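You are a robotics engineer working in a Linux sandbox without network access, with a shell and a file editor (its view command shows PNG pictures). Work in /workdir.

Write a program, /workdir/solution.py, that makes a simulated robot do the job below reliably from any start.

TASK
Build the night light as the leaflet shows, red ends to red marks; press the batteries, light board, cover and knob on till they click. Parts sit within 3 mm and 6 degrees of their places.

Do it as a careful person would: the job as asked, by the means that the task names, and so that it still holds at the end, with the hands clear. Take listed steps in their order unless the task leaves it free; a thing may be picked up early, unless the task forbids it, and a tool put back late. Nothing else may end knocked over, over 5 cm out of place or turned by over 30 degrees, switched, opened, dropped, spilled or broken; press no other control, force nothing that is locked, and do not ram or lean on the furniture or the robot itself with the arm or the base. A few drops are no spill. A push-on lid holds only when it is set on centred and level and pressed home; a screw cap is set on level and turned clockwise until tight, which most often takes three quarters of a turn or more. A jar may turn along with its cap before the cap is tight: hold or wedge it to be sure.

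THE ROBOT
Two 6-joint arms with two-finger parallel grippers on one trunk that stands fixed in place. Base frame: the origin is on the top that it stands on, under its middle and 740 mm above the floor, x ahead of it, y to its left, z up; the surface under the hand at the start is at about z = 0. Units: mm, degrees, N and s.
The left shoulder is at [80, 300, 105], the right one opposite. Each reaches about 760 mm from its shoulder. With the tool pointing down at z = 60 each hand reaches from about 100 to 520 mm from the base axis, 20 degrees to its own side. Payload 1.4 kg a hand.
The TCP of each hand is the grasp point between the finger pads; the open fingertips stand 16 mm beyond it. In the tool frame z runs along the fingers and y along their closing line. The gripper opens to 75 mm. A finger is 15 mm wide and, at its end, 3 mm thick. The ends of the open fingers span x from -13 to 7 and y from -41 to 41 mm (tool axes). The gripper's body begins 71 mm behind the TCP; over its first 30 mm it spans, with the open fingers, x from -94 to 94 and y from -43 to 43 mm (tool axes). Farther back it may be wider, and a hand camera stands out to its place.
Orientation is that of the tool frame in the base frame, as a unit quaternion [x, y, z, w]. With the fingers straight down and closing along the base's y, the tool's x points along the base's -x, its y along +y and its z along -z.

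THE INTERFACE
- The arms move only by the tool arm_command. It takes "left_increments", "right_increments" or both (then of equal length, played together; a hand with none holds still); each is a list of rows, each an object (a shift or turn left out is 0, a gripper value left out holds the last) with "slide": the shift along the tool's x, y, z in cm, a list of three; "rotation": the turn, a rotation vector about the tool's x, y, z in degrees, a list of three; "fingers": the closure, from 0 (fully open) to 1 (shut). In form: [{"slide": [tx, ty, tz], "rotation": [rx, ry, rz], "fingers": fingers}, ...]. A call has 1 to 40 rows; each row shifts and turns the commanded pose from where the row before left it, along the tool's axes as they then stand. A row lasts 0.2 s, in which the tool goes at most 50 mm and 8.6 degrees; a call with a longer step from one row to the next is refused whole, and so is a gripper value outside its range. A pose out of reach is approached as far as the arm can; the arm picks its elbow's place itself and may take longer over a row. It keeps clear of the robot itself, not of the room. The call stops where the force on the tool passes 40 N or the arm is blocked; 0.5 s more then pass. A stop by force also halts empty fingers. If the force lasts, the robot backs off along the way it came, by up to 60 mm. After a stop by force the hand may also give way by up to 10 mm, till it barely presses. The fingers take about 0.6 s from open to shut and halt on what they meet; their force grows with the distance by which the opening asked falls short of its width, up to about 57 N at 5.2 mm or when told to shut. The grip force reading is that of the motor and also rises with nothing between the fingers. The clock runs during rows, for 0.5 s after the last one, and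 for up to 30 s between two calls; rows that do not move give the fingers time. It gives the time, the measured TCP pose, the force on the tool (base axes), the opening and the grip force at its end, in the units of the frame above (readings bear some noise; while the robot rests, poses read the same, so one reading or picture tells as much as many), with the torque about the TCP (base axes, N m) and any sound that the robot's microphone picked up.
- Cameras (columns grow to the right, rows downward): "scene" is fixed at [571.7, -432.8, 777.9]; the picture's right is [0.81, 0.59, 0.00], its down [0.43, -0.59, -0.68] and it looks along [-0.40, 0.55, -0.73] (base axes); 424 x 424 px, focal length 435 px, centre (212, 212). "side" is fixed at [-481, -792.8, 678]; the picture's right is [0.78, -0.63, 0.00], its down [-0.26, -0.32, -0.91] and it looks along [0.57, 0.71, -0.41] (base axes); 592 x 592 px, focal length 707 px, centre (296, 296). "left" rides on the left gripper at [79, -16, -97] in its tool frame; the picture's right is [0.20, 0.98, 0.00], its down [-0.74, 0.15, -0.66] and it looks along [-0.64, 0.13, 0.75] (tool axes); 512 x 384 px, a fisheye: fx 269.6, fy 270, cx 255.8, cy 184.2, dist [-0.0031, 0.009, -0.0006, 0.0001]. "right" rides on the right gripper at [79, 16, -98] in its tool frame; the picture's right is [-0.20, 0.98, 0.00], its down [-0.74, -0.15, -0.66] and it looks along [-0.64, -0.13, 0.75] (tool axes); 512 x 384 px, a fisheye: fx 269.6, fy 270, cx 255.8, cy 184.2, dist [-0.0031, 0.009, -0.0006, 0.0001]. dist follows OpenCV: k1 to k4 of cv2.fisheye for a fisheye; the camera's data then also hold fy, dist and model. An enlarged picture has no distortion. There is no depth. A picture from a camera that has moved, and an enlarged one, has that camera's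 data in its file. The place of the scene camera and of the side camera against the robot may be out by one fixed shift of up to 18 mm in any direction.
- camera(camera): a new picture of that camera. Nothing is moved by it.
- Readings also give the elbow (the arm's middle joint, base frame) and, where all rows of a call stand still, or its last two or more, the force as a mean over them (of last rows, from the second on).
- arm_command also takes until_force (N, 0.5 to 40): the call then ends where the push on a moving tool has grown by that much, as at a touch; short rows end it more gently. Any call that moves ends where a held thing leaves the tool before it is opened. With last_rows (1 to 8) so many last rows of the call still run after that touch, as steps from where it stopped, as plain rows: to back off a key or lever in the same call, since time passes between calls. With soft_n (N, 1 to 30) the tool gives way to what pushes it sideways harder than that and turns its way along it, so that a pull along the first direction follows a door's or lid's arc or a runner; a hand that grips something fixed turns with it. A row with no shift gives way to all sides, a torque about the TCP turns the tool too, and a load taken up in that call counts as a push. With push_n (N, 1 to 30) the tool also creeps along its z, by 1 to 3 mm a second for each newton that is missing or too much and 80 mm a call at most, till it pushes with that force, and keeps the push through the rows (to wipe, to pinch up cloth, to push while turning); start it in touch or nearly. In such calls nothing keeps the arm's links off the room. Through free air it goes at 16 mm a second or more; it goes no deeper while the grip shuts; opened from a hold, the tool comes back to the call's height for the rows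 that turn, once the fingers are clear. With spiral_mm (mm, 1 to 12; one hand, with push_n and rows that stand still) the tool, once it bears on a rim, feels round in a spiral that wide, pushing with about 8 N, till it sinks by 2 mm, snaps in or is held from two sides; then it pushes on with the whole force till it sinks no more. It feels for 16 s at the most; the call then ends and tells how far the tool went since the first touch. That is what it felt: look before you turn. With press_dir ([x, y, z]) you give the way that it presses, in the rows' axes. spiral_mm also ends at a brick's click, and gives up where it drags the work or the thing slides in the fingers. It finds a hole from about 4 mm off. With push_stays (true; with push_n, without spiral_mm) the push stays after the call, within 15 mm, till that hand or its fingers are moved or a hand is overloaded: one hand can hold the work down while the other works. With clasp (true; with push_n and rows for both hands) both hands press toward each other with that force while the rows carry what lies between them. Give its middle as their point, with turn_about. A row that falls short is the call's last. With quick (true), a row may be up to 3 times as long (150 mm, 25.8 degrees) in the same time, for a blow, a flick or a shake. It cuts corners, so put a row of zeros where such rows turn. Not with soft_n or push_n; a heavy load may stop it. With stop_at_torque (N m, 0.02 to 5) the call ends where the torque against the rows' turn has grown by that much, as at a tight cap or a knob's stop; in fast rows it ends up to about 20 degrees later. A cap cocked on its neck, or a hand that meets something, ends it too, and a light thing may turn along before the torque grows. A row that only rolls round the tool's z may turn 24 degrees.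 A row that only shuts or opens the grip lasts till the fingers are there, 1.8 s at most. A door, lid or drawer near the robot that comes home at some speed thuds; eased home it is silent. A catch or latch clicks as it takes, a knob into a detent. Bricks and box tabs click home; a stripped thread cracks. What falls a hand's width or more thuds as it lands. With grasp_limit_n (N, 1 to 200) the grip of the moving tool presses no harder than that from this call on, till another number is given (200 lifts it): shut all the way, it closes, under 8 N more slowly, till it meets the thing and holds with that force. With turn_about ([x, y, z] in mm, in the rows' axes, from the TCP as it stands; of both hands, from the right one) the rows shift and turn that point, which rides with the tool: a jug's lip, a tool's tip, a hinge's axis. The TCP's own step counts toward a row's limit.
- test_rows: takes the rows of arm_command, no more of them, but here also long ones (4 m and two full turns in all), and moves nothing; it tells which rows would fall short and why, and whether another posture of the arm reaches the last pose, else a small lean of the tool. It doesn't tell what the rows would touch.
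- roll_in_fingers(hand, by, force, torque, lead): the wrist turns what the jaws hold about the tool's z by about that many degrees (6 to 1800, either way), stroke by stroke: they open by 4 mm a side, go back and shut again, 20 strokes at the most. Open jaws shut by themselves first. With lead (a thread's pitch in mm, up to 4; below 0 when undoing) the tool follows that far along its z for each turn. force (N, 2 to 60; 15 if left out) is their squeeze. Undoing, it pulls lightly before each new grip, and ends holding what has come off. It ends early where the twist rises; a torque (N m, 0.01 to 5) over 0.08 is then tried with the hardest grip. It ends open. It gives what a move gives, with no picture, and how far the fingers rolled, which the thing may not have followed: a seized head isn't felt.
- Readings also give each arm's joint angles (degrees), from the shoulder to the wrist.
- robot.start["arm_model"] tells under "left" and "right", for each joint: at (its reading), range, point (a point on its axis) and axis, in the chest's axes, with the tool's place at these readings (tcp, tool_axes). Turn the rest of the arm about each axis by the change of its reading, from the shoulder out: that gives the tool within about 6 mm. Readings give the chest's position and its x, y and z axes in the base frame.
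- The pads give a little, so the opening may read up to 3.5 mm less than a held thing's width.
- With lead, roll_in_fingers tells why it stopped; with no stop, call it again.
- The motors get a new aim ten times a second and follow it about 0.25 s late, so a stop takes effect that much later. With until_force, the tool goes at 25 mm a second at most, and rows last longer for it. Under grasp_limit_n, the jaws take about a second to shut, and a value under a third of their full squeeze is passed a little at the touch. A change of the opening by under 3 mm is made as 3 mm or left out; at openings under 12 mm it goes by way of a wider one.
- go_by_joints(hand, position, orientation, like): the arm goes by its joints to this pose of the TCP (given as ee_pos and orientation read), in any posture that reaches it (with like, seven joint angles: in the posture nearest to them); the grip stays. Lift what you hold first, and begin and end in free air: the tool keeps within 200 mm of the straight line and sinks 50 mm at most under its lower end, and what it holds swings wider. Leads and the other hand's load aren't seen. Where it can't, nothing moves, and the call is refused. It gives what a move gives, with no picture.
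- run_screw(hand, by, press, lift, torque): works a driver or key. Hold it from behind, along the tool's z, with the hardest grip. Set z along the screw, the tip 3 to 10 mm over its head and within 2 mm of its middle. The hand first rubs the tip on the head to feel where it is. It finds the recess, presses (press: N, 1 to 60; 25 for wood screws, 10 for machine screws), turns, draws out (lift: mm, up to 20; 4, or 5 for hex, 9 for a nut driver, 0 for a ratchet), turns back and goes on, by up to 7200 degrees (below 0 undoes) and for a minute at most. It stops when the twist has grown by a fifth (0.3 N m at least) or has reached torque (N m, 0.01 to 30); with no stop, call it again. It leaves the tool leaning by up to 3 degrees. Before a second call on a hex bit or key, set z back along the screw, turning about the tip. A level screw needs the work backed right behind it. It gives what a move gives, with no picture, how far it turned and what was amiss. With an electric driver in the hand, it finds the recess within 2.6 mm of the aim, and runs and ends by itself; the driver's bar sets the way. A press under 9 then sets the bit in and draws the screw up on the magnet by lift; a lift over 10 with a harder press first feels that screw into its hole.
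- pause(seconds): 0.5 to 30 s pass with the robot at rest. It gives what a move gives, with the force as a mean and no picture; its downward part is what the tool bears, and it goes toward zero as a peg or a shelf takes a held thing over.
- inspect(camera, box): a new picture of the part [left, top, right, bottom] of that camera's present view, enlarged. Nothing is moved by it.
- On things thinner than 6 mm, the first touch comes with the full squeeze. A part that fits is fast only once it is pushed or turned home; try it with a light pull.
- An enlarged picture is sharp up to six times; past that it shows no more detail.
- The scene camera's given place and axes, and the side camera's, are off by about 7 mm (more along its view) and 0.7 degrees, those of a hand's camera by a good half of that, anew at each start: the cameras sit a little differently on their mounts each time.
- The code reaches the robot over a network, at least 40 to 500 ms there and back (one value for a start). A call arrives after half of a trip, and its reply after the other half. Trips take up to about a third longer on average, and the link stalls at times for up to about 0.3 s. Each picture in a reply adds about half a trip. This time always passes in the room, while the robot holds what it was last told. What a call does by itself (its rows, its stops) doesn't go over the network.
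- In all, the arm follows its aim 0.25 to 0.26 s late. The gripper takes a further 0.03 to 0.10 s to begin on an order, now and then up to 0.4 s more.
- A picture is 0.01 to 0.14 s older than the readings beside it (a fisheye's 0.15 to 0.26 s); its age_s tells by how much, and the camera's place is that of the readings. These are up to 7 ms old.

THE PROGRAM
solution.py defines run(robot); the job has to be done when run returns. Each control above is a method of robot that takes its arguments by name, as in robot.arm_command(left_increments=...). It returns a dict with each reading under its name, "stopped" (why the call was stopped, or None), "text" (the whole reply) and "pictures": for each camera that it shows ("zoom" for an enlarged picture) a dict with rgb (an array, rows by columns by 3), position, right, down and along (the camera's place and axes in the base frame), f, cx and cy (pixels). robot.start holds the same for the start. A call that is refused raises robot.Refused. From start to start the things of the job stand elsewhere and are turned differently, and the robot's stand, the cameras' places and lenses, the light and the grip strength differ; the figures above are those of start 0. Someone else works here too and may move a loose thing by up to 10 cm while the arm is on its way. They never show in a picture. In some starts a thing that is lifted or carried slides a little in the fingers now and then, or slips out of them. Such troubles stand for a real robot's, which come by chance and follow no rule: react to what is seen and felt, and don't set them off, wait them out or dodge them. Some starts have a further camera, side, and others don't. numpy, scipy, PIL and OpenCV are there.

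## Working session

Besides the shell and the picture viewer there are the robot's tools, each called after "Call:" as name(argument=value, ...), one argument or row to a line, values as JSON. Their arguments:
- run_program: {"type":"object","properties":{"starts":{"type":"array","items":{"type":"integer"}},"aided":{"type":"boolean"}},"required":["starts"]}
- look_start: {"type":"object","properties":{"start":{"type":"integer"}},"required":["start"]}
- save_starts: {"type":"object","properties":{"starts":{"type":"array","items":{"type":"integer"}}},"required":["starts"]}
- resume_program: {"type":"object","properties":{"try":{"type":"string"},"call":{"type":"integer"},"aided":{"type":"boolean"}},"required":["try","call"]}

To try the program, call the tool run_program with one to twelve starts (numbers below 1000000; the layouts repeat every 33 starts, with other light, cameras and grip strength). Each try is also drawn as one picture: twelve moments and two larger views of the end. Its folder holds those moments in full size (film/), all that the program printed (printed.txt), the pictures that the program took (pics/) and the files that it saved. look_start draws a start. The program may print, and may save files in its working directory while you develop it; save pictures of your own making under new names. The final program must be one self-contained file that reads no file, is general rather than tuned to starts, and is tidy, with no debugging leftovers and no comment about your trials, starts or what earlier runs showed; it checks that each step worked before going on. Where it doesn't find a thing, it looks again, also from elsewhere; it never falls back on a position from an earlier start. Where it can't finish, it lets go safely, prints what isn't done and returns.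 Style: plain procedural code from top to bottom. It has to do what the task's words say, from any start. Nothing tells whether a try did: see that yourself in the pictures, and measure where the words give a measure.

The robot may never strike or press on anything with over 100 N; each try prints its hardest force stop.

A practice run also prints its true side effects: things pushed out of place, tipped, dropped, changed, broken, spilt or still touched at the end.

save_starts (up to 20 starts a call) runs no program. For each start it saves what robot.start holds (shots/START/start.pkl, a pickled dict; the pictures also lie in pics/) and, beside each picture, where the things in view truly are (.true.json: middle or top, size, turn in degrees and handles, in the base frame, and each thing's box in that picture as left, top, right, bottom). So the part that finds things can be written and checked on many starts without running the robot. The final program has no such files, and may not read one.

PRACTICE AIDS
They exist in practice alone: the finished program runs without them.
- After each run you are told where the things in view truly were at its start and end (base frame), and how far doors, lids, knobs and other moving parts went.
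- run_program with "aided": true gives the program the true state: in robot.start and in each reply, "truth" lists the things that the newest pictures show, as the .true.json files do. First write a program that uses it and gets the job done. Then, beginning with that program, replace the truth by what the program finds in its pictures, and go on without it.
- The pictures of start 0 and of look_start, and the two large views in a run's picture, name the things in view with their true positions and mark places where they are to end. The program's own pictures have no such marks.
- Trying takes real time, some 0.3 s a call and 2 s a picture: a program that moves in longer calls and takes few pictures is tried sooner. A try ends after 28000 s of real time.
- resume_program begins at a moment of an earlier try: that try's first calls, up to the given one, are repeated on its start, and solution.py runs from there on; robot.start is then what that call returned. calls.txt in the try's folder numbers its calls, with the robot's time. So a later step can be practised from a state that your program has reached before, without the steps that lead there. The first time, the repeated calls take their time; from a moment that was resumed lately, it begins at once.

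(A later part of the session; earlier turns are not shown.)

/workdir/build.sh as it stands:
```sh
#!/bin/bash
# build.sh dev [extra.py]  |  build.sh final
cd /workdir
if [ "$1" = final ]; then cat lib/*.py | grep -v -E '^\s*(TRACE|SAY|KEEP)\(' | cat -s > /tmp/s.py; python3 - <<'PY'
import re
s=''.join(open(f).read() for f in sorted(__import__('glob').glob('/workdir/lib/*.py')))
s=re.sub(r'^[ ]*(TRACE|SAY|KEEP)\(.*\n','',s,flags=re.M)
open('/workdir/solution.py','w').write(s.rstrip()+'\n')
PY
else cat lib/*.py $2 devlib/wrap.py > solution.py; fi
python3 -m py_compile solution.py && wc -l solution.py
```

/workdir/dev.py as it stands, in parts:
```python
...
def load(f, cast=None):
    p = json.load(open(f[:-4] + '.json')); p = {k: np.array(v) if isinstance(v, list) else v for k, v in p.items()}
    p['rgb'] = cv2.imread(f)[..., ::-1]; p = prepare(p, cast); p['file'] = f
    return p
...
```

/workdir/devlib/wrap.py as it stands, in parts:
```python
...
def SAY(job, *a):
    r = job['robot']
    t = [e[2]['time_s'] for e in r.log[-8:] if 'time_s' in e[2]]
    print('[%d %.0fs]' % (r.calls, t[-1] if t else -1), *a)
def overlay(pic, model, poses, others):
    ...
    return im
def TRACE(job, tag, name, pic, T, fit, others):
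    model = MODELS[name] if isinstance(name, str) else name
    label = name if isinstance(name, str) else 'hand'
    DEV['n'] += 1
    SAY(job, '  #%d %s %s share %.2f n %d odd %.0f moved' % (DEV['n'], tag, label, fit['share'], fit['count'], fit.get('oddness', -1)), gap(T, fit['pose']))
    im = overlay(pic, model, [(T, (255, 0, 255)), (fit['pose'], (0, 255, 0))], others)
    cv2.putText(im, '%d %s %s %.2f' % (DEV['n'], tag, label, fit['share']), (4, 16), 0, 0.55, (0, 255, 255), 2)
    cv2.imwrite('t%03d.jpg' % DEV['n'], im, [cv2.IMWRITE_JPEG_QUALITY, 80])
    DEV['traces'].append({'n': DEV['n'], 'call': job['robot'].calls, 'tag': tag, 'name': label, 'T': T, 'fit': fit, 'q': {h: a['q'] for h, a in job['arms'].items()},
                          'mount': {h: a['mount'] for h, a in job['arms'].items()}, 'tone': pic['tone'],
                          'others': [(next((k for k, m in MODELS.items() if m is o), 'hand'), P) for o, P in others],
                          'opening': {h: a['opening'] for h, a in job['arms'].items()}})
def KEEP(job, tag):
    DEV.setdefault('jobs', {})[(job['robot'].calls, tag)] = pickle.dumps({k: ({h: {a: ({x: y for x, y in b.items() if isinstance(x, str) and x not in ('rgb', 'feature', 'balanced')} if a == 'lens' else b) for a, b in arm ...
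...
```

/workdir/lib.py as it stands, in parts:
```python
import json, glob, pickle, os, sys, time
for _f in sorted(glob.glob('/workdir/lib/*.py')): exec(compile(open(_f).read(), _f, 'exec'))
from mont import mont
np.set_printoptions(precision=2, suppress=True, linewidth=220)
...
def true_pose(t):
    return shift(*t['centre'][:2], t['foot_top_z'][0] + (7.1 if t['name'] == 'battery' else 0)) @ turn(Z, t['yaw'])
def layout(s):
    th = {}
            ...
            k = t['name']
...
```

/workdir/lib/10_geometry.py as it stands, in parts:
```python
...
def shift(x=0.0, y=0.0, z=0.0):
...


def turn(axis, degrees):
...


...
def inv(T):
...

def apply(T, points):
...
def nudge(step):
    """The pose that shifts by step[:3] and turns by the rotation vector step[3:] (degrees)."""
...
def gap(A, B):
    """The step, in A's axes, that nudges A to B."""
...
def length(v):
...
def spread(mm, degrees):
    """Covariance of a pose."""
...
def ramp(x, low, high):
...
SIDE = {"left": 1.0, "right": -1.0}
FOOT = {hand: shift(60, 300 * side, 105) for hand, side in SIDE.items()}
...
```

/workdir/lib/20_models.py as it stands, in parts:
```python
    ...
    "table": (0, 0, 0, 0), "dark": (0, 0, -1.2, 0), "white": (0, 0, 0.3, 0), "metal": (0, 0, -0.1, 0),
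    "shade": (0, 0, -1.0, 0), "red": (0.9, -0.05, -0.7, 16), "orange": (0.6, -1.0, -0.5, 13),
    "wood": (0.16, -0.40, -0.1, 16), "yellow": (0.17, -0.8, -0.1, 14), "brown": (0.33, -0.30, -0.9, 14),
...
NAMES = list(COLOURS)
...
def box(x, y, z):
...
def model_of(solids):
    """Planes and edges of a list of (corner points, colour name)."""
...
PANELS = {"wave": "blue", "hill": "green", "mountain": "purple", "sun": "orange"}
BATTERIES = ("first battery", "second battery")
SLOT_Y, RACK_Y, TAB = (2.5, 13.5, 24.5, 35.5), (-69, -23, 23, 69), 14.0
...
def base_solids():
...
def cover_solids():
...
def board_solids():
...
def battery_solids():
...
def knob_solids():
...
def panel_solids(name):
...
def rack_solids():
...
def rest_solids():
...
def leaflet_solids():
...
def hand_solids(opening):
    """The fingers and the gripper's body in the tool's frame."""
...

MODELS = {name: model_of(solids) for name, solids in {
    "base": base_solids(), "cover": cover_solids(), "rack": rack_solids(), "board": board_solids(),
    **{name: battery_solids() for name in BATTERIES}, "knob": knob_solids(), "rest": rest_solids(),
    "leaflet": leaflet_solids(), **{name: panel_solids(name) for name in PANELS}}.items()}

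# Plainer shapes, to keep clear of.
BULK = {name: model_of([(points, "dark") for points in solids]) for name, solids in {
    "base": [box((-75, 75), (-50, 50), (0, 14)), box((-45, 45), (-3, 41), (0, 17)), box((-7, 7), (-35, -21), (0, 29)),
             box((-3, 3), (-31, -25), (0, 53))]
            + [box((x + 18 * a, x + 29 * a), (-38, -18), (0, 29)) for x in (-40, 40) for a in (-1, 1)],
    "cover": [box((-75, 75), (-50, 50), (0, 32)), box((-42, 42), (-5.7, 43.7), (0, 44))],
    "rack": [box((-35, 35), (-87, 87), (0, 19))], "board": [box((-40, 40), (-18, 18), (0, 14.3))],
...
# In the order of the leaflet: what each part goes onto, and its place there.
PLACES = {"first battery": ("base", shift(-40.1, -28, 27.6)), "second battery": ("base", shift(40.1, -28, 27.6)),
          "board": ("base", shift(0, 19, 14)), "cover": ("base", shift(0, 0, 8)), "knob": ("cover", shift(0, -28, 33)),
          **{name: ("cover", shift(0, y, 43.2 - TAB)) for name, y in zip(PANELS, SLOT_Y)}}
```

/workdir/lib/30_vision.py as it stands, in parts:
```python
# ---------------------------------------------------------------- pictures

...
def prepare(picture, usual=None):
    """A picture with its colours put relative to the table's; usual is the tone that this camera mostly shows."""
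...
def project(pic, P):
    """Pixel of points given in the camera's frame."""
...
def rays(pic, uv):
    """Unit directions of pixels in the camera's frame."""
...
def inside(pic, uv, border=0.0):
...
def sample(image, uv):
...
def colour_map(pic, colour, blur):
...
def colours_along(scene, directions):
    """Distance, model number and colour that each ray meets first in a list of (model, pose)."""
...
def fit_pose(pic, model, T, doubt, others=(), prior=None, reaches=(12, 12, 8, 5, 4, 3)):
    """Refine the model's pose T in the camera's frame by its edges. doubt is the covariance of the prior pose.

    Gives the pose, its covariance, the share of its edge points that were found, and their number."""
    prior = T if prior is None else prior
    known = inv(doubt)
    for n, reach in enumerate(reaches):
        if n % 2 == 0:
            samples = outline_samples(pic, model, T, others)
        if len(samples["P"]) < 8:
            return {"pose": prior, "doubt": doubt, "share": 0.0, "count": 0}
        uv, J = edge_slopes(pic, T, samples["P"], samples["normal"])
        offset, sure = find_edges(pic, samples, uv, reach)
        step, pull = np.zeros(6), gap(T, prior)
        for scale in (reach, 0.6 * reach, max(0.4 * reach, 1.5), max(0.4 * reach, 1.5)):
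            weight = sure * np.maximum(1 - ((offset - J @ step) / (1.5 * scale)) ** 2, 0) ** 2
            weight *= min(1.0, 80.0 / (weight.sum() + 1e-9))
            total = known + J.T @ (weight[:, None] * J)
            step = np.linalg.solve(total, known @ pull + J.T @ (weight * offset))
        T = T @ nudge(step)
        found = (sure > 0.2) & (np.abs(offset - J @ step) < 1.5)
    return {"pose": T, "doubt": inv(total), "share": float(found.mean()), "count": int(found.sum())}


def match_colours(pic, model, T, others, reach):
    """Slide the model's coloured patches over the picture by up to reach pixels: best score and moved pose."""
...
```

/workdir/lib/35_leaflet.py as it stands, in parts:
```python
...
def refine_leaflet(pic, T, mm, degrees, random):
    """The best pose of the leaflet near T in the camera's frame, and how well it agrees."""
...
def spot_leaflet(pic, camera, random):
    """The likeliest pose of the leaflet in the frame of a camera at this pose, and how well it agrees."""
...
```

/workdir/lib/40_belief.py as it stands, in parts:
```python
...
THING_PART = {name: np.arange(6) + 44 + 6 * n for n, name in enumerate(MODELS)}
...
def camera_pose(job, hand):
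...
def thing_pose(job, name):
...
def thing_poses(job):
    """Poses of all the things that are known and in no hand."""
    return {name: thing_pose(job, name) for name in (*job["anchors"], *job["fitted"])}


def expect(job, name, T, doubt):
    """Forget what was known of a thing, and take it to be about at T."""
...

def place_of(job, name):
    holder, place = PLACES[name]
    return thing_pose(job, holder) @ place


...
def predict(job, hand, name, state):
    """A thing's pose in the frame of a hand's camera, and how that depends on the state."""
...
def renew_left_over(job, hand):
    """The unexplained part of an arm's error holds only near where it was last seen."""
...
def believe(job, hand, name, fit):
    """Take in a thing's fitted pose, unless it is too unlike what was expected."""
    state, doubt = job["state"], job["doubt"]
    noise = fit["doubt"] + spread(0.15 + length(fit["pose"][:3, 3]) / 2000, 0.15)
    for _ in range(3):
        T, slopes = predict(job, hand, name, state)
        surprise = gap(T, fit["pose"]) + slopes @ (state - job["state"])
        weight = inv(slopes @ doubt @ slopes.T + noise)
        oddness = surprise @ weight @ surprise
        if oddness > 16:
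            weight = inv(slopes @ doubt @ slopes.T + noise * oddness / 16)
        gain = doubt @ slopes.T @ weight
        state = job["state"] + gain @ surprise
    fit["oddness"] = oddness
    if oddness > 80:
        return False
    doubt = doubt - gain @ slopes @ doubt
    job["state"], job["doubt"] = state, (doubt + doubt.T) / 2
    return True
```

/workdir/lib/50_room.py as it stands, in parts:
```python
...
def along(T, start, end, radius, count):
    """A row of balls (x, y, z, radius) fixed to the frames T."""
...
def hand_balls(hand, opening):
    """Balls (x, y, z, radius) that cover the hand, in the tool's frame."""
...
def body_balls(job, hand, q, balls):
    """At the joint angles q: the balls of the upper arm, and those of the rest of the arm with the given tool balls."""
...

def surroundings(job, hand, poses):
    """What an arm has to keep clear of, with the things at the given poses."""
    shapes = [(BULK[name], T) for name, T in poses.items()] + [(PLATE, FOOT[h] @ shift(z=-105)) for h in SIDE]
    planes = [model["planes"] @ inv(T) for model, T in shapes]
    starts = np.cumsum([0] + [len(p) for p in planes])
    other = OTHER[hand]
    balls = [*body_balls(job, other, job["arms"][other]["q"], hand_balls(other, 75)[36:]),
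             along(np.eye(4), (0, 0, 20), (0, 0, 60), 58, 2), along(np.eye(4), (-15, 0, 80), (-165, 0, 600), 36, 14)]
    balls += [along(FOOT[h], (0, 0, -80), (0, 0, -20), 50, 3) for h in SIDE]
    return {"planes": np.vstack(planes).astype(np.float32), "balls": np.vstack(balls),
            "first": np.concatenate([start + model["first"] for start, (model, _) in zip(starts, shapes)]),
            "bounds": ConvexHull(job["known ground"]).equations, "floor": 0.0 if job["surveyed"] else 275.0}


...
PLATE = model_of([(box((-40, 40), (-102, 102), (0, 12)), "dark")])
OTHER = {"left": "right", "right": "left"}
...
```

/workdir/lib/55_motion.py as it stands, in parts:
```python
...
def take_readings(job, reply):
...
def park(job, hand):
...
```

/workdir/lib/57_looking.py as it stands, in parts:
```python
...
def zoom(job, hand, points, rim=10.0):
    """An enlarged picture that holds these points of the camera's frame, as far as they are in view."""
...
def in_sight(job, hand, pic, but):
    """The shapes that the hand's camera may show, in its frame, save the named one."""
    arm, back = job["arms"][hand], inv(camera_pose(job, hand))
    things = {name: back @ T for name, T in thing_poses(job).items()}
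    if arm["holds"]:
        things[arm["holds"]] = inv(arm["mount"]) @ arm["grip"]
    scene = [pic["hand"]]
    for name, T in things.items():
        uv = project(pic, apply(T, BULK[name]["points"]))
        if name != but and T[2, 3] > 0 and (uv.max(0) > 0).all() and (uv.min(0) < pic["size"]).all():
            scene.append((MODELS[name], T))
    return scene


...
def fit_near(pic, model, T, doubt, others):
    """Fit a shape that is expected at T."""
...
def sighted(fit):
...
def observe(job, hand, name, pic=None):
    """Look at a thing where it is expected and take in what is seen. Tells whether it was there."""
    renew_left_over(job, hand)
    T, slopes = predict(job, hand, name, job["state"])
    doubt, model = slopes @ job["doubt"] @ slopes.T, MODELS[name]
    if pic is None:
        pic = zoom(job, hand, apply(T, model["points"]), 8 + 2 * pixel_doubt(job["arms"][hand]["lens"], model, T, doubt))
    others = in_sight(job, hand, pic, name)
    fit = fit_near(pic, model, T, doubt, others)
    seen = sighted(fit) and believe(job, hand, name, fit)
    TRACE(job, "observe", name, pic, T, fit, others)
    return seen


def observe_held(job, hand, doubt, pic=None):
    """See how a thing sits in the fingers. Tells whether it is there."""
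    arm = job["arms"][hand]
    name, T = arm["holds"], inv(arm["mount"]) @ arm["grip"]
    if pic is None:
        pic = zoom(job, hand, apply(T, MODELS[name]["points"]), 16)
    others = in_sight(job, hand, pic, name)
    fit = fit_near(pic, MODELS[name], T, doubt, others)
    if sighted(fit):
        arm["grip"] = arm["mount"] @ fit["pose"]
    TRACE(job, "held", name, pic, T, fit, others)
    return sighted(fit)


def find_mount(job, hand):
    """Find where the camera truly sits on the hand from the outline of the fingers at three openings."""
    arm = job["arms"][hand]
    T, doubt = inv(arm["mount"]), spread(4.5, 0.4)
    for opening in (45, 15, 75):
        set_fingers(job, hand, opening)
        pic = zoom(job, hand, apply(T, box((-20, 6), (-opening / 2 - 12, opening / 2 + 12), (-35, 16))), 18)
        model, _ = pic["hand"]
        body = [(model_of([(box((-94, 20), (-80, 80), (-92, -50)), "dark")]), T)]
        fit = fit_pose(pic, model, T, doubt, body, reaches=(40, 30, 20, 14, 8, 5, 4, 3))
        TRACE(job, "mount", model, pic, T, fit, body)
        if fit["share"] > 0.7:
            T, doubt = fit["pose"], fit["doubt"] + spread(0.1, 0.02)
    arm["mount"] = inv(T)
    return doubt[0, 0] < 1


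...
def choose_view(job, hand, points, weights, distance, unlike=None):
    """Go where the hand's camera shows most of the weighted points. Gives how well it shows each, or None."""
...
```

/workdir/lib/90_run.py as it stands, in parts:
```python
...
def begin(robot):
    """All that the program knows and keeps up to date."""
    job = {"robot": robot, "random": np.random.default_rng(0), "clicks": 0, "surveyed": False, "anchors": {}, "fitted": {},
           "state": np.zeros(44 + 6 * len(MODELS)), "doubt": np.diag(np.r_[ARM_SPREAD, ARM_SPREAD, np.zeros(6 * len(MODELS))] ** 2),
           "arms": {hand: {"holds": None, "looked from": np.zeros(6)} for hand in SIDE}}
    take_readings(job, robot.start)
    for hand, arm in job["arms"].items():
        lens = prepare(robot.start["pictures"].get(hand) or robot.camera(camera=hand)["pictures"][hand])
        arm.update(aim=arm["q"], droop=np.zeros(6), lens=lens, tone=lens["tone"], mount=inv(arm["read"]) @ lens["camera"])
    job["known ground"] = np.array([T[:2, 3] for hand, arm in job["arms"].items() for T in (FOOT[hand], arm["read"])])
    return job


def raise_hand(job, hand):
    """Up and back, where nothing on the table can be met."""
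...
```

```bash
cd /workdir; python3 - <<'E'
from lib import *
for s in (13,31):
    L=layout(s)
    print(s, 'rest',L['rest'][:3,3])
    for b in BATTERIES: print(gap(L['rest'],L[b]))
    for f in glob.glob(f'shots/{s}/pics/*.true.json'):
        for t in json.load(open(f))['things']:
            if t['name']=='battery rest': print(f,t)
for s in range(0,33,4):
    L=layout(s); print([gap(L['rack'],L[p]).round(1).tolist() for p in PANELS if p in L and 'rack' in L])
E
```

```text
13 rest [380. 217.   0.]
[ -42.96   35.21    7.1    -0.     -0.   -159.  ]
[ -30.56 -353.26    7.1     0.      0.    -13.  ]
shots/13/pics/000_side.true.json {'name': 'battery rest', 'centre': [380.0, 217.0, 7.0], 'size': [64.0, 80.0, 13.0], 'yaw': 16.0, 'tilt': 0, 'foot_top_z': [0.0, 13.0], 'box': [423, 276, 464, 297]}
shots/13/pics/000_scene.true.json {'name': 'battery rest', 'centre': [380.0, 217.0, 7.0], 'size': [64.0, 80.0, 13.0], 'yaw': 16.0, 'tilt': 0, 'foot_top_z': [0.0, 13.0], 'box': [135, 77, 174, 103]}
shots/13/pics/000_right.true.json {'name': 'battery rest', 'centre': [380.0, 217.0, 7.0], 'size': [64.0, 80.0, 13.0], 'yaw': 16.0, 'tilt': 0, 'foot_top_z': [0.0, 13.0]}
shots/13/pics/000_left.true.json {'name': 'battery rest', 'centre': [380.0, 217.0, 7.0], 'size': [64.0, 80.0, 13.0], 'yaw': 16.0, 'tilt': 0, 'foot_top_z': [0.0, 13.0], 'box': [110, 19, 224, 107]}
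31 rest [339. 619.   0.]
[203.99 -59.57   7.1    0.     0.   -46.  ]
[-44.62 -35.23   7.1    0.     0.    57.  ]
shots/31/pics/000_side.true.json {'name': 'battery rest', 'centre': [339.0, 619.0, 7.0], 'size': [64.0, 80.0, 13.0], 'yaw': 1.0, 'tilt': 0, 'foot_top_z': [0.0, 13.0], 'box': [120, 304, 162, 321]}
shots/31/pics/000_scene.true.json {'name': 'battery rest', 'centre': [339.0, 619.0, 7.0], 'size': [64.0, 80.0, 13.0], 'yaw': 1.0, 'tilt': 0, 'foot_top_z': [0.0, 13.0], 'box': [62, 281, 109, 320]}
shots/31/pics/000_right.true.json {'name': 'battery rest', 'centre': [339.0, 619.0, 7.0], 'size': [64.0, 80.0, 13.0], 'yaw': 1.0, 'tilt': 0, 'foot_top_z': [0.0, 13.0]}
shots/31/pics/000_left.true.json {'name': 'battery rest', 'centre': [339.0, 619.0, 7.0], 'size': [64.0, 80.0, 13.0], 'yaw': 1.0, 'tilt': 0, 'foot_top_z': [0.0, 13.0], 'box': [481, 66, 547, 143]}
[[0.9, -68.4, 6.0, 0.0, 0.0, -0.0], [0.3, -22.8, 6.0, 0.0, 0.0, -0.0], [0.7, 23.1, 6.0, 0.0, 0.0, -0.0], [0.3, 67.7, 6.0, 0.0, 0.0, -0.0]]
[[0.7, -69.3, 6.0, 0.0, 0.0, 0.0], [-0.2, -23.3, 6.0, 0.0, 0.0, 0.0], [0.2, 23.3, 6.0, 0.0, 0.0, 0.0], [-0.2, 68.0, 6.0, 0.0, 0.0, 0.0]]
[[-1.0, -69.2, 6.0, 0.0, 0.0, -0.0], [-0.1, -22.4, 6.0, 0.0, 0.0, -0.0], [-0.1, 23.3, 6.0, 0.0, 0.0, -0.0], [0.2, 68.1, 6.0, 0.0, 0.0, -0.0]]
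[[-0.0, -69.6, 6.0, 0.0, 0.0, 0.0], [-0.5, -23.8, 6.0, 0.0, 0.0, 0.0], [-0.1, 22.5, 6.0, 0.0, 0.0, 0.0], [-0.2, 67.4, 6.0, 0.0, 0.0, 0.0]]
[[-0.1, -68.7, 6.0, 0.0, 0.0, -0.0], [0.3, -22.8, 6.0, 0.0, 0.0, -0.0], [0.4, 24.0, 6.0, 0.0, 0.0, -0.0], [0.3, 67.7, 6.0, 0.0, 0.0, -0.0]]
[[-0.7, -68.3, 6.0, 0.0, 0.0, -0.0], [-0.3, -22.5, 6.0, 0.0, 0.0, -0.0], [-0.0, 23.4, 6.0, 0.0, 0.0, -0.0], [-0.3, 68.0, 6.0, 0.0, 0.0, -0.0]]
[[0.1, -68.4, 6.0, 0.0, 0.0, -0.0], [0.3, -22.1, 6.0, 0.0, 0.0, -0.0], [0.6, 23.2, 6.0, 0.0, 0.0, -0.0], [0.8, 68.5, 6.0, 0.0, 0.0, -0.0]]
[[1.0, -68.9, 6.0, 0.0, 0.0, 0.0], [0.2, -23.3, 6.0, 0.0, 0.0, 0.0], [0.7, 22.8, 6.0, 0.0, 0.0, 0.0], [0.4, 67.1, 6.0, 0.0, 0.0, 0.0]]
[[-0.7, -68.9, 6.0, 0.0, 0.0, -0.0], [-0.5, -22.6, 6.0, 0.0, 0.0, -0.0], [-0.3, 23.8, 6.0, 0.0, 0.0, -0.0], [-0.5, 68.2, 6.0, 0.0, 0.0, -0.0]]
```

```bash
cd /workdir; python3 - <<'E'
from lib import *
for s in range(33):
    out=set()
    for f in glob.glob(f'shots/{s}/pics/*.true.json'):
        for t in json.load(open(f))['things']:
            if t['name']=='battery' and (t['foot_top_z'][0]>0 or t['tilt']>0): out.add(str(t['centre'])+str(t['foot_top_z'])+str(t['tilt']))
    L=layout(s)
    d=min(length(L[b][:2,3]-L['rest'][:2,3]) for b in BATTERIES if b in L) if 'rest' in L else -1
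    if out or d<70: print(s,out,round(d))
E
rm -f v/*.png; python3 mont.py v/m.png 3 512 shots/13/pics/000_left.png shots/31/pics/000_scene.png shots/13/pics/000_scene.png
```

```text
13 {'[329.0, 239.0, 10.0][0.0, 21.0]8'} 56
18 {'[488.0, 483.0, 7.0][-3.0, 17.0]48'} 96
31 {'[295.0, 583.0, 10.0][0.0, 20.0]6'} 57
```

View /workdir/v/m.png

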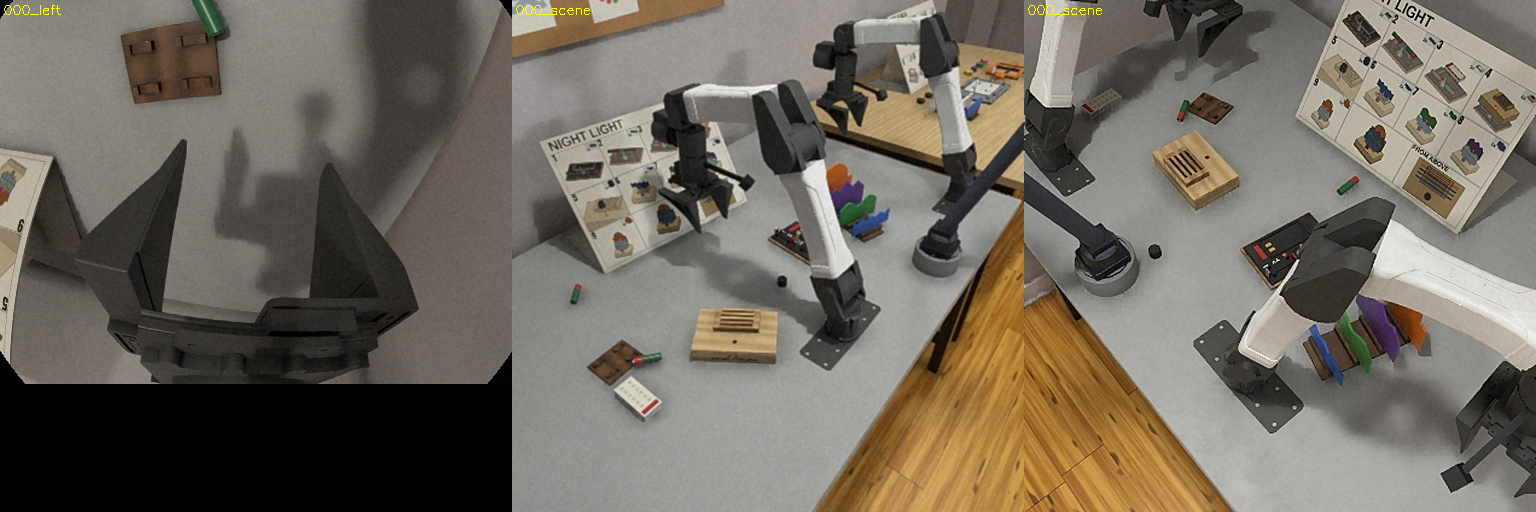

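```bash
cd /workdir; python3 - <<'E'
import re
def sub(f,a,b,n=1):
    s=open(f).read(); assert s.count(a)>=1,(f,a); open(f,'w').write(s.replace(a,b) if n==0 else s.replace(a,b,n))
sub('lib/20_models.py','"orange": (0.6, -1.0, -0.5, 13)','"orange": (0.58, -0.72, -0.5, 16)')
sub('lib/20_models.py','''MODELS = {name: model_of(solids) for name, solids in {
    "base": base_solids(), "cover": cover_solids(), "rack": rack_solids(), "board": board_solids(),
    **{name: battery_solids() for name in BATTERIES}, "knob": knob_solids(), "rest": rest_solids(),
    "leaflet": leaflet_solids(), **{name: panel_solids(name) for name in PANELS}}.items()}
''','''SOLIDS = {"leaflet": leaflet_solids(), "base": base_solids(), "cover": cover_solids(), "rack": rack_solids(), "rest": rest_solids(),
          "board": board_solids(), **{name: battery_solids() for name in BATTERIES}, "knob": knob_solids(),
          **{name: panel_solids(name) for name in PANELS}}
MODELS = {name: model_of(solids) for name, solids in SOLIDS.items()}
''')
sub('lib/20_models.py','''shift(-40.1, -28, 27.6)), "second battery": ("base", shift(40.1, -28, 27.6)),
          "board": ("base", shift(0, 19, 14)), "cover": ("base", shift(0, 0, 8)), "knob": ("cover", shift(0, -28, 33)),
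          **{name: ("cover", shift(0, y, 43.2 - TAB)) for name, y in zip(PANELS, SLOT_Y)}}''','''shift(-40.1, -28, 27.5)), "second battery": ("base", shift(40.1, -28, 27.5)),
          "board": ("base", shift(0, 19, 16)), "cover": ("base", shift(0, 0, 10)), "knob": ("cover", shift(0, -28, 33)),
          **{name: ("cover", shift(0, y, 30)) for name, y in zip(PANELS, SLOT_Y)}}''')
sub('lib/30_vision.py','''    Gives the pose, its covariance, the share of its edge points that were found, and their number."""''','''    Gives the pose, its covariance, the share of its edge points that were found, and their number; also the step
    from there to the pose that the edges alone tell, with its covariance (noise)."""''')
sub('lib/30_vision.py','''    return {"pose": T, "doubt": inv(total), "share": float(found.mean()), "count": int(found.sum())}''','''    noise = inv(total - known + 1e-5 * np.eye(6))
    return {"pose": T, "doubt": inv(total), "share": float(found.mean()), "count": int(found.sum()),
            "step": noise @ J.T @ (weight * (offset - J @ step)), "noise": noise}''')
sub('lib/40_belief.py','''    noise = fit["doubt"] + spread(0.15 + length(fit["pose"][:3, 3]) / 2000, 0.15)''','''    size = np.ptp(MODELS[name]["points"], axis=0).max()
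    noise = fit["noise"] + spread(0.15 + length(fit["pose"][:3, 3]) / 2000, 0.05 + 15 / size)''')
sub('lib/40_belief.py','surprise = gap(T, fit["pose"]) + slopes','surprise = gap(T, fit["pose"]) + fit["step"] + slopes')
sub('lib/40_belief.py','''def place_of(job, name):''','''def forget(job, name):
    job["anchors"].pop(name, None)
    job["fitted"].pop(name, None)


def split_off(job, name, play):
    """Give a part that sits in another one a pose of its own; play is its covariance against that one."""
    (holder, place), T = job["fitted"][name], thing_pose(job, name)
    tie = np.eye(len(job["state"]))
    tie[np.ix_(THING_PART[name], THING_PART[holder])] = gap(T, thing_pose(job, holder) @ nudge(0.01 * np.eye(6)) @ place).T / 0.01
    expect(job, name, T, play)
    job["doubt"] = tie @ job["doubt"] @ tie.T


def whole(job, name):
    """The shape of a thing with all that sits on it."""
    parts = [(name, np.eye(4))] + [(part, place) for part, (holder, place) in job["fitted"].items() if holder == name]
    return model_of([(apply(place, points), colour) for part, place in parts for points, colour in SOLIDS[part]])


def place_of(job, name):''')
sub('lib/40_belief.py','''    return {name: thing_pose(job, name) for name in (*job["anchors"], *job["fitted"])}''','''    carried = [name for name, (holder, _) in job["fitted"].items() if holder in job["anchors"]]
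    return {name: thing_pose(job, name) for name in (*job["anchors"], *carried)}''')
E
cat > lib/58_search.py <<'E'
# ---------------------------------------------------------------- finding things

# What gives a thing away from afar: the colours of a patch, its middle in the thing's frame, and its size.
MARKS = {"base": (("dark",), (0, 0, 14), 32), "cover": (("wood",), (0, 0, 32), 32), "rack": (tuple(PANELS.values()), (0, 0, 45), 32),
         "rest": (("brown",), (0, 0, 3), 20), "board": (("red",), (-33, 0, 14), 6),
         **{name: (("cell",), (-7, 0, 0), 6) for name in BATTERIES}, "knob": (("dark",), (0, 0, 10), 7)}
GROUND = box(np.arange(-160, 801, 40), np.arange(-840, 841, 40), (0,))
FROM_FOOT = {hand: length(GROUND[:, :2] - FOOT[hand][:2, 3]) for hand in SIDE}


def mask_known(job, hand, pic, without=()):
    """Mark the pixels that show the robot or a known thing, so that nothing is sought there."""
    camera, arm = camera_pose(job, hand), job["arms"][hand]
    uv = np.stack(np.meshgrid(*(np.arange(0, n, 4) + 1.5 for n in pic["size"])), -1)
    directions = rays(pic, uv).reshape(-1, 3)
    scene = [pic["hand"]] + [(BULK[name], inv(camera) @ T) for name, T in thing_poses(job).items() if name not in without]
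    scene += [(PLATE, inv(camera) @ FOOT[h] @ shift(z=-105)) for h in SIDE]
    scene += [(BULK[arm["holds"]], inv(arm["mount"]) @ arm["grip"])] if arm["holds"] else []
    hidden = colours_along(scene, directions)[1] >= 0
    upper, outer = body_balls(job, hand, arm["q"], np.zeros((0, 4)))
    balls = np.vstack([robot_balls(job, hand), upper, outer[2:]])
    centres = apply(inv(camera), balls[:, :3])
    hidden |= (directions @ centres.T > np.sqrt(np.maximum(np.sum(centres ** 2, 1) - (0.85 * balls[:, 3]) ** 2, 0))).any(1)
    hidden |= directions[:, 2] < 0.42
    hidden = cv2.dilate(hidden.reshape(uv.shape[:2]).astype(np.float32), np.ones((3, 3)))
    pic["open"] = 1 - cv2.resize(hidden, pic["rgb"].shape[1::-1], interpolation=cv2.INTER_NEAREST)


def overview(job, hand):
    pic = prepare(job["robot"].camera(camera=hand)["pictures"][hand], job["arms"][hand]["tone"])
    pic["hand"] = model_of(hand_solids(job["arms"][hand]["opening"])), inv(job["arms"][hand]["mount"])
    return pic


def marks_in(pic, camera, name):
    """Places on the table where the picture shows something like a thing's mark, clearest first."""
    colours, middle, size = MARKS[name]
    cell = max(2.5, size / 4)
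    x, y = np.meshgrid(np.arange(-180, 820, cell), np.arange(-860, 860, cell))
    points = np.stack([x, y, 0 * x + height_of(name) + middle[2]], -1)
    uv = project(pic, apply(inv(camera), points))
    seen = inside(pic, uv) * sample(pic["open"], uv)
    like = seen * sample(sum(colour_map(pic, NAMES.index(colour), 1) for colour in colours), uv)
    near, far = (cv2.GaussianBlur(like, (0, 0), k * size / cell) / (cv2.GaussianBlur(seen, (0, 0), k * size / cell) + 0.1) for k in (1, 2.5))
    clear = (near - far) * (length(points - camera[:3, 3]) < 850)
    peaks = (clear == cv2.dilate(clear, np.ones((7, 7)))) & (clear > 0.06)
    return points[peaks][np.argsort(-clear[peaks])]


def height_of(name):
    """How high the origin of a loose thing's frame is over the table."""
    return 7.6 if name in BATTERIES else 10.0 if name == "cover" and False else 0.0


def lying_doubt(name, mm, degrees):
    """Covariance of a thing that lies somewhere on the table; a battery's end may be propped up."""
    if name in BATTERIES:
        return spread((mm, mm, 1.2), (0.2, 3, degrees))
    return spread((mm, mm, 0.3), (0.25, 0.25, 0.1 if name == "knob" else degrees))


def make_out(job, hand, pic, name, mark):
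    """Take a closer look at a mark. Tells whether it is the thing, which is known from then on."""
    model, back = whole(job, name), inv(camera_pose(job, hand))
    _, middle, size = MARKS[name]
    poses = back @ shift(*mark) @ turn(Z, np.arange(0, 1 if name == "knob" else 360, 15)) @ shift(*-np.array(middle))
    reach = (4 + 0.6 * size) * pic["f"] / length(poses[0, :3, 3])
    others = in_sight(job, hand, pic, name)
    matches = sorted((match_colours(pic, model, T, others, reach) for T in poses), key=lambda match: -match[0])
    SAY(job, '  mark', name, mark, '%.2f' % matches[0][0])
    if matches[0][0] < 0.25:
        return False
    close = zoom(job, hand, apply(matches[0][1], model["points"]), 14)
    others, fits = in_sight(job, hand, close, name), []
    for _, T in matches[:4]:
        eye, spot = inv(back)[:3, 3], apply(inv(back) @ T, middle)
        seen = (inv(back) @ T)[:3, 0]
        anchor = shift(*eye + (spot - eye) * (eye[2] - mark[2]) / (eye[2] - spot[2])) @ turn(Z, np.degrees(np.arctan2(seen[1], seen[0]))) @ shift(*-np.array(middle))
        expect(job, name, anchor, lying_doubt(name, 8, 6))
        T, slopes = predict(job, hand, name, job["state"])
        fit = fit_near(close, model, T, slopes @ job["doubt"] @ slopes.T, others)
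        fit["match"] = match_colours(close, model, fit["pose"], others, 2)[0]
        fits.append((fit, anchor, T))
    fit, anchor, T = max(fits, key=lambda tried: tried[0]["share"] * tried[0]["match"])
    expect(job, name, anchor, lying_doubt(name, 60, 30))
    found = sighted(fit) and fit["match"] > 0.4 and believe(job, hand, name, fit)
    TRACE(job, "found %.2f %s" % (fit["match"], found), model, close, T, fit, others, name)
    if found:
        job["known ground"] = np.vstack([job["known ground"], thing_pose(job, name)[:2, 3]])
    else:
        del job["anchors"][name]
    return found


def see_leaflet(job, hand, pic):
    """Find the leaflet in a hand's picture, or make its place more certain."""
    mask_known(job, hand, pic, ["leaflet"])
    camera = camera_pose(job, hand)
    if "leaflet" in job["anchors"]:
        T, score = refine_leaflet(pic, inv(camera) @ thing_pose(job, "leaflet"), 18.0, 5.0, job["random"])
    else:
        T, score = spot_leaflet(pic, camera, job["random"])
    SAY(job, '  leaflet', hand, '%.2f' % score, (camera @ T)[:3, 3])
    if score < 0.65:
        return False
    if "leaflet" not in job["anchors"]:
        place_leaflet(job, camera @ T)
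    return believe(job, hand, "leaflet", {"pose": T, "step": np.zeros(6), "noise": spread(6, 1.5)})


def place_leaflet(job, T):
    expect(job, "leaflet", shift(*T[:2, 3]) @ turn(Z, np.degrees(np.arctan2(T[1, 0], T[0, 0]))), lying_doubt("leaflet", 25, 4))


def find_leaflet(job):
    """Try the fixed cameras for the leaflet."""
    for camera in ("scene", "side"):
        if camera in job["robot"].start["pictures"] and "leaflet" not in job["anchors"]:
            pic = prepare(job["robot"].camera(camera=camera)["pictures"][camera])
            T, score = spot_leaflet(pic, pic["camera"], job["random"])
            SAY(job, '  leaflet', camera, '%.2f' % score, (pic["camera"] @ T)[:3, 3])
            if score > 0.65:
                place_leaflet(job, pic["camera"] @ T)


def search(job, names, around=None, looks=12):
    """Look over the table from place after place till the things are found; around is where one was last seen."""
    weights = ramp(np.minimum(*FROM_FOOT.values()), 760, 450) * ramp(GROUND[:, 0], -200, 100) + 1e-6
    if around is not None:
        weights *= 0.002 + np.exp(-0.5 * (length(GROUND[:, :2] - around[:2]) / 80) ** 2)
    for _ in range(looks):
        hand = max(SIDE, key=lambda h: weights @ ramp(FROM_FOOT[h], 750, 350) * job["random"].uniform(0.7, 1))
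        park(job, OTHER[hand])
        aimed = choose_view(job, hand, GROUND, weights, 400 if around is None else 300)
        if aimed is None:
            continue
        renew_left_over(job, hand)
        pic = overview(job, hand)
        if not job["surveyed"]:
            see_leaflet(job, hand, pic)
        for name in names:
            if name not in job["anchors"] and name in MARKS and "leaflet" in job["anchors"]:
                mask_known(job, hand, pic)
                any(make_out(job, hand, pic, name, mark) for mark in marks_in(pic, camera_pose(job, hand), name)[:3])
        if all(name in job["anchors"] for name in names):
            return True
        local = apply(inv(camera_pose(job, hand)), GROUND)
        uv = project(pic, local)
        shown = inside(pic, uv, 15) * sample(cv2.erode(pic["open"], np.ones((15, 15))), uv[None])[0] * ramp(length(local), 850, 550)
        weights *= (1 - 0.85 * shown) * (1 - 0.5 * aimed) if "leaflet" in job["anchors"] else 1 - 0.3 * aimed
    return False


E
python3 - <<'E'
def sub(f,a,b,n=1):
    s=open(f).read(); assert s.count(a)>=1,(f,a); open(f,'w').write(s.replace(a,b) if n==0 else s.replace(a,b,n))
import os; os.chdir('/workdir')
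sub('lib/58_search.py','return 7.6 if name in BATTERIES else 10.0 if name == "cover" and False else 0.0','return 7.6 if name in BATTERIES else 0.0')
sub('lib/50_room.py','''    other = OTHER[hand]
    balls = [*body_balls(job, other, job["arms"][other]["q"], hand_balls(other, 75)[36:]),
             along(np.eye(4), (0, 0, 20), (0, 0, 60), 58, 2), along(np.eye(4), (-15, 0, 80), (-165, 0, 600), 36, 14)]
    balls += [along(FOOT[h], (0, 0, -80), (0, 0, -20), 50, 3) for h in SIDE]
    return {"planes": np.vstack(planes).astype(np.float32), "balls": np.vstack(balls),''','''    return {"planes": np.vstack(planes).astype(np.float32), "balls": robot_balls(job, hand),''')
sub('lib/50_room.py','''def surroundings(job, hand, poses):''','''def robot_balls(job, hand):
    """Balls that cover the other arm, the pole between the arms and their feet."""
    other = OTHER[hand]
    balls = [*body_balls(job, other, job["arms"][other]["q"], hand_balls(other, 75)[36:]),
             along(np.eye(4), (0, 0, 20), (0, 0, 60), 58, 2), along(np.eye(4), (-15, 0, 80), (-165, 0, 600), 36, 14)]
    return np.vstack(balls + [along(FOOT[h], (0, 0, -80), (0, 0, -20), 50, 3) for h in SIDE])


def surroundings(job, hand, poses):''')
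sub('lib/57_looking.py','''        if name != but and T[2, 3] > 0''','''        if but not in (name, job["fitted"].get(name, (None,))[0] if bare is False else None) and T[2, 3] > 0''')
sub('lib/57_looking.py','''        if but not in (name, job["fitted"].get(name, (None,))[0] if bare is False else None) and T[2, 3] > 0''','''        if name not in but and T[2, 3] > 0''')
sub('lib/57_looking.py','save the named one."""','save the named ones."""')
sub('lib/57_looking.py','''    doubt, model = slopes @ job["doubt"] @ slopes.T, MODELS[name]
''','''    doubt, model = slopes @ job["doubt"] @ slopes.T, whole(job, name) if name == "rack" else MODELS[name]
''')
sub('lib/57_looking.py','''    others = in_sight(job, hand, pic, name)
    fit = fit_near(pic, model, T, doubt, others)
    seen = sighted(fit) and believe(job, hand, name, fit)
    TRACE(job, "observe", name, pic, T, fit, others)''','''    others = in_sight(job, hand, pic, [name] + [panel for panel in PANELS if name == "rack" and panel in job["fitted"]])
    fit = fit_near(pic, model, T, doubt, others)
    seen = sighted(fit) and believe(job, hand, name, fit)
    TRACE(job, "observe", model, pic, T, fit, others, name)''')
sub('lib/57_looking.py','''    others = in_sight(job, hand, pic, name)
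    fit = fit_near(pic, MODELS[name], T, doubt, others)''','''    others = in_sight(job, hand, pic, [name])
    fit = fit_near(pic, MODELS[name], T, doubt, others)''')
sub('lib/57_looking.py','TRACE(job, "held", name, pic, T, fit, others)','TRACE(job, "held", MODELS[name], pic, T, fit, others, name)')
sub('lib/57_looking.py','TRACE(job, "mount", model, pic, T, fit, body)','TRACE(job, "mount", model, pic, T, fit, body, "hand")')
sub('lib/58_search.py','in_sight(job, hand, pic, name)','in_sight(job, hand, pic, [name])')
sub('lib/58_search.py','in_sight(job, hand, close, name)','in_sight(job, hand, close, [name])')
sub('devlib/wrap.py','''def TRACE(job, tag, name, pic, T, fit, others):
    model = MODELS[name] if isinstance(name, str) else name
    label = name if isinstance(name, str) else 'hand'
''','''def TRACE(job, tag, model, pic, T, fit, others, label):
''')
sub('lib/90_run.py','''    take_readings(job, robot.start)
''','''    job["fitted"].update({name: ("rack", shift(0, y, 6)) for name, y in zip(PANELS, RACK_Y)})
    take_readings(job, robot.start)
''')
E
cat > devlib/exp4.py <<'E'


def run(robot):
    job = begin(robot)
    for hand in SIDE:
        raise_hand(job, hand)
        find_mount(job, hand)
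    find_leaflet(job)
    ok = search(job, ["leaflet", *MARKS])
    KEEP(job, 'surveyed')
    print('ok', ok, 'missing', [n for n in ["leaflet", *MARKS] if n not in job['anchors']])
E
./build.sh dev devlib/exp4.py
```

```text
1447 solution.py
```

```bash
cd /workdir; python3 - <<'E'
def sub(f,a,b,n=1):
    s=open(f).read(); assert s.count(a)>=1,(f,a); open(f,'w').write(s.replace(a,b) if n==0 else s.replace(a,b,n))
sub('lib/58_search.py','''"rest": (("brown",), (0, 0, 3), 20), "board": (("red",), (-33, 0, 14), 6),
         **{name: (("cell",), (-7, 0, 0), 6) for name in BATTERIES}, "knob"''','''"rest": (("brown",), (0, 0, 3), 20), **{name: (("cell",), (-7, 0, 0), 6) for name in BATTERIES},
         "board": (("red",), (-33, 0, 14), 6), "knob"''')
sub('devlib/wrap.py','''    print('[%d %.0fs]' % (r.calls, t[-1] if t else -1), *a)''','''    print('[%d %.0fs]' % (r.calls, t[-1] if t else -1), *a, file=SAID, flush=True)''')
sub('devlib/wrap.py','''DEV = {''','''SAID = open('said.txt', 'w')
DEV = {''')
E
./build.sh dev devlib/exp4.py
```

```text
1448 solution.py
```

Call:
run_program(
  starts=[0,1,2],
)

```text
start 0: the program ran to its end; ended at 59 s after 37 calls; force stops 0; side effects: none; picture: runs/012_start0/film.png
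truly, at the start (base frame, mm): lamp base middle [151.0, 56.0, 27.0], turned -4.0 degrees; wave panel middle [187.0, -81.0, 31.0], turned -106.0 degrees; hill panel middle [231.0, -93.0, 43.0], turned -106.0 degrees; mountain panel middle [275.0, -106.0, 56.0], turned -106.0 degrees; sun panel middle [318.0, -118.0, 70.0], turned -106.0 degrees; battery middle [368.0, 323.0, 7.0], turned -68.0 degrees; battery middle [228.0, 531.0, 7.0], turned -123.0 degrees; light board middle [171.0, 288.0, 8.0], turned 144.0 degrees; slotted cover middle [390.0, 78.0, 22.0], turned -78.0 degrees; dimmer knob middle [297.0, 187.0, 9.0], turned -89.0 degrees; battery rest middle [260.0, 430.0, 7.0], turned 0.0 degrees; panel rack middle [253.0, -99.0, 10.0], turned -106.0 degrees; leaflet middle [591.0, 16.0, 133.0], turned -87.0 degrees
truly, at the end (base frame, mm): lamp base middle [151.0, 56.0, 27.0], turned -4.0 degrees; wave panel middle [187.0, -81.0, 31.0], turned -106.0 degrees; hill panel middle [231.0, -93.0, 43.0], turned -106.0 degrees; mountain panel middle [275.0, -106.0, 56.0], turned -106.0 degrees; sun panel middle [318.0, -118.0, 70.0], turned -106.0 degrees; battery middle [368.0, 323.0, 7.0], turned -68.0 degrees; battery middle [228.0, 531.0, 7.0], turned -123.0 degrees; light board middle [171.0, 288.0, 8.0], turned 144.0 degrees; slotted cover middle [390.0, 78.0, 22.0], turned -78.0 degrees; dimmer knob middle [297.0, 187.0, 9.0], turned -89.0 degrees; panel rack middle [253.0, -99.0, 10.0], turned -106.0 degrees
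ok False missing ['base', 'rest', 'second battery', 'board']
calls 37 cpu 12

start 1: the program ran to its end; ended at 41 s after 29 calls; force stops 0; side effects: none; picture: runs/012_start1/film.png
truly, at the start (base frame, mm): lamp base middle [245.0, 211.0, 27.0], turned -122.0 degrees; wave panel middle [112.0, 23.0, 31.0], turned -110.0 degrees; hill panel middle [156.0, 7.0, 43.0], turned -110.0 degrees; mountain panel middle [199.0, -9.0, 56.0], turned -110.0 degrees; sun panel middle [241.0, -24.0, 70.0], turned -110.0 degrees; battery middle [53.0, 536.0, 7.0], turned 50.0 degrees; battery middle [380.0, 751.0, 7.0], turned 101.0 degrees; light board middle [222.0, 375.0, 8.0], turned 76.0 degrees; slotted cover middle [439.0, 253.0, 22.0], turned 89.0 degrees; dimmer knob middle [306.0, 489.0, 9.0], turned 115.0 degrees; leaflet middle [613.0, 278.0, 133.0], turned -92.0 degrees; battery rest middle [260.0, 630.0, 7.0], turned 0.0 degrees; panel rack middle [177.0, -1.0, 10.0], turned -110.0 degrees
truly, at the end (base frame, mm): lamp base middle [245.0, 211.0, 27.0], turned -122.0 degrees; wave panel middle [112.0, 23.0, 31.0], turned -110.0 degrees; hill panel middle [156.0, 7.0, 43.0], turned -110.0 degrees; mountain panel middle [199.0, -9.0, 56.0], turned -110.0 degrees; sun panel middle [241.0, -24.0, 70.0], turned -110.0 degrees; battery middle [53.0, 536.0, 7.0], turned 50.0 degrees; battery middle [380.0, 751.0, 7.0], turned 101.0 degrees; light board middle [222.0, 375.0, 8.0], turned 76.0 degrees; slotted cover middle [439.0, 253.0, 22.0], turned 89.0 degrees; dimmer knob middle [306.0, 489.0, 9.0], turned 115.0 degrees; panel rack middle [177.0, -1.0, 10.0], turned -110.0 degrees
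ok False missing ['base', 'cover', 'rack', 'first battery', 'second battery', 'board', 'knob']
calls 29 cpu 6

start 2: the program ran to its end; ended at 51 s after 28 calls; force stops 0; side effects: none; picture: runs/012_start2/film.png
truly, at the start (base frame, mm): lamp base middle [181.0, 212.0, 27.0], turned -97.0 degrees; wave panel middle [119.0, 11.0, 31.0], turned -81.0 degrees; hill panel middle [164.0, 18.0, 43.0], turned -81.0 degrees; mountain panel middle [210.0, 25.0, 56.0], turned -81.0 degrees; sun panel middle [254.0, 31.0, 70.0], turned -81.0 degrees; battery middle [113.0, 442.0, 7.0], turned 166.0 degrees; battery middle [95.0, 543.0, 7.0], turned -24.0 degrees; light board middle [480.0, 538.0, 8.0], turned -28.0 degrees; slotted cover middle [351.0, 318.0, 22.0], turned -83.0 degrees; dimmer knob middle [270.0, 755.0, 9.0], turned 109.0 degrees; leaflet middle [585.0, 206.0, 133.0], turned -91.0 degrees; panel rack middle [187.0, 21.0, 10.0], turned -81.0 degrees; battery rest middle [260.0, 630.0, 7.0], turned 0.0 degrees
truly, at the end (base frame, mm): lamp base middle [181.0, 212.0, 27.0], turned -97.0 degrees; wave panel middle [119.0, 11.0, 31.0], turned -81.0 degrees; hill panel middle [164.0, 18.0, 43.0], turned -81.0 degrees; mountain panel middle [210.0, 25.0, 56.0], turned -81.0 degrees; sun panel middle [254.0, 31.0, 70.0], turned -81.0 degrees; battery middle [113.0, 442.0, 7.0], turned 166.0 degrees; battery middle [95.0, 543.0, 7.0], turned -24.0 degrees; light board middle [480.0, 538.0, 8.0], turned -28.0 degrees; slotted cover middle [351.0, 318.0, 22.0], turned -83.0 degrees; dimmer knob middle [270.0, 755.0, 9.0], turned 109.0 degrees; panel rack middle [187.0, 21.0, 10.0], turned -81.0 degrees; leaflet middle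 [585.0, 206.0, 133.0], turned -91.0 degrees; battery rest middle [260.0, 630.0, 7.0], turned 0.0 degrees
ok False missing ['base', 'rack', 'second battery']
calls 28 cpu 6
```

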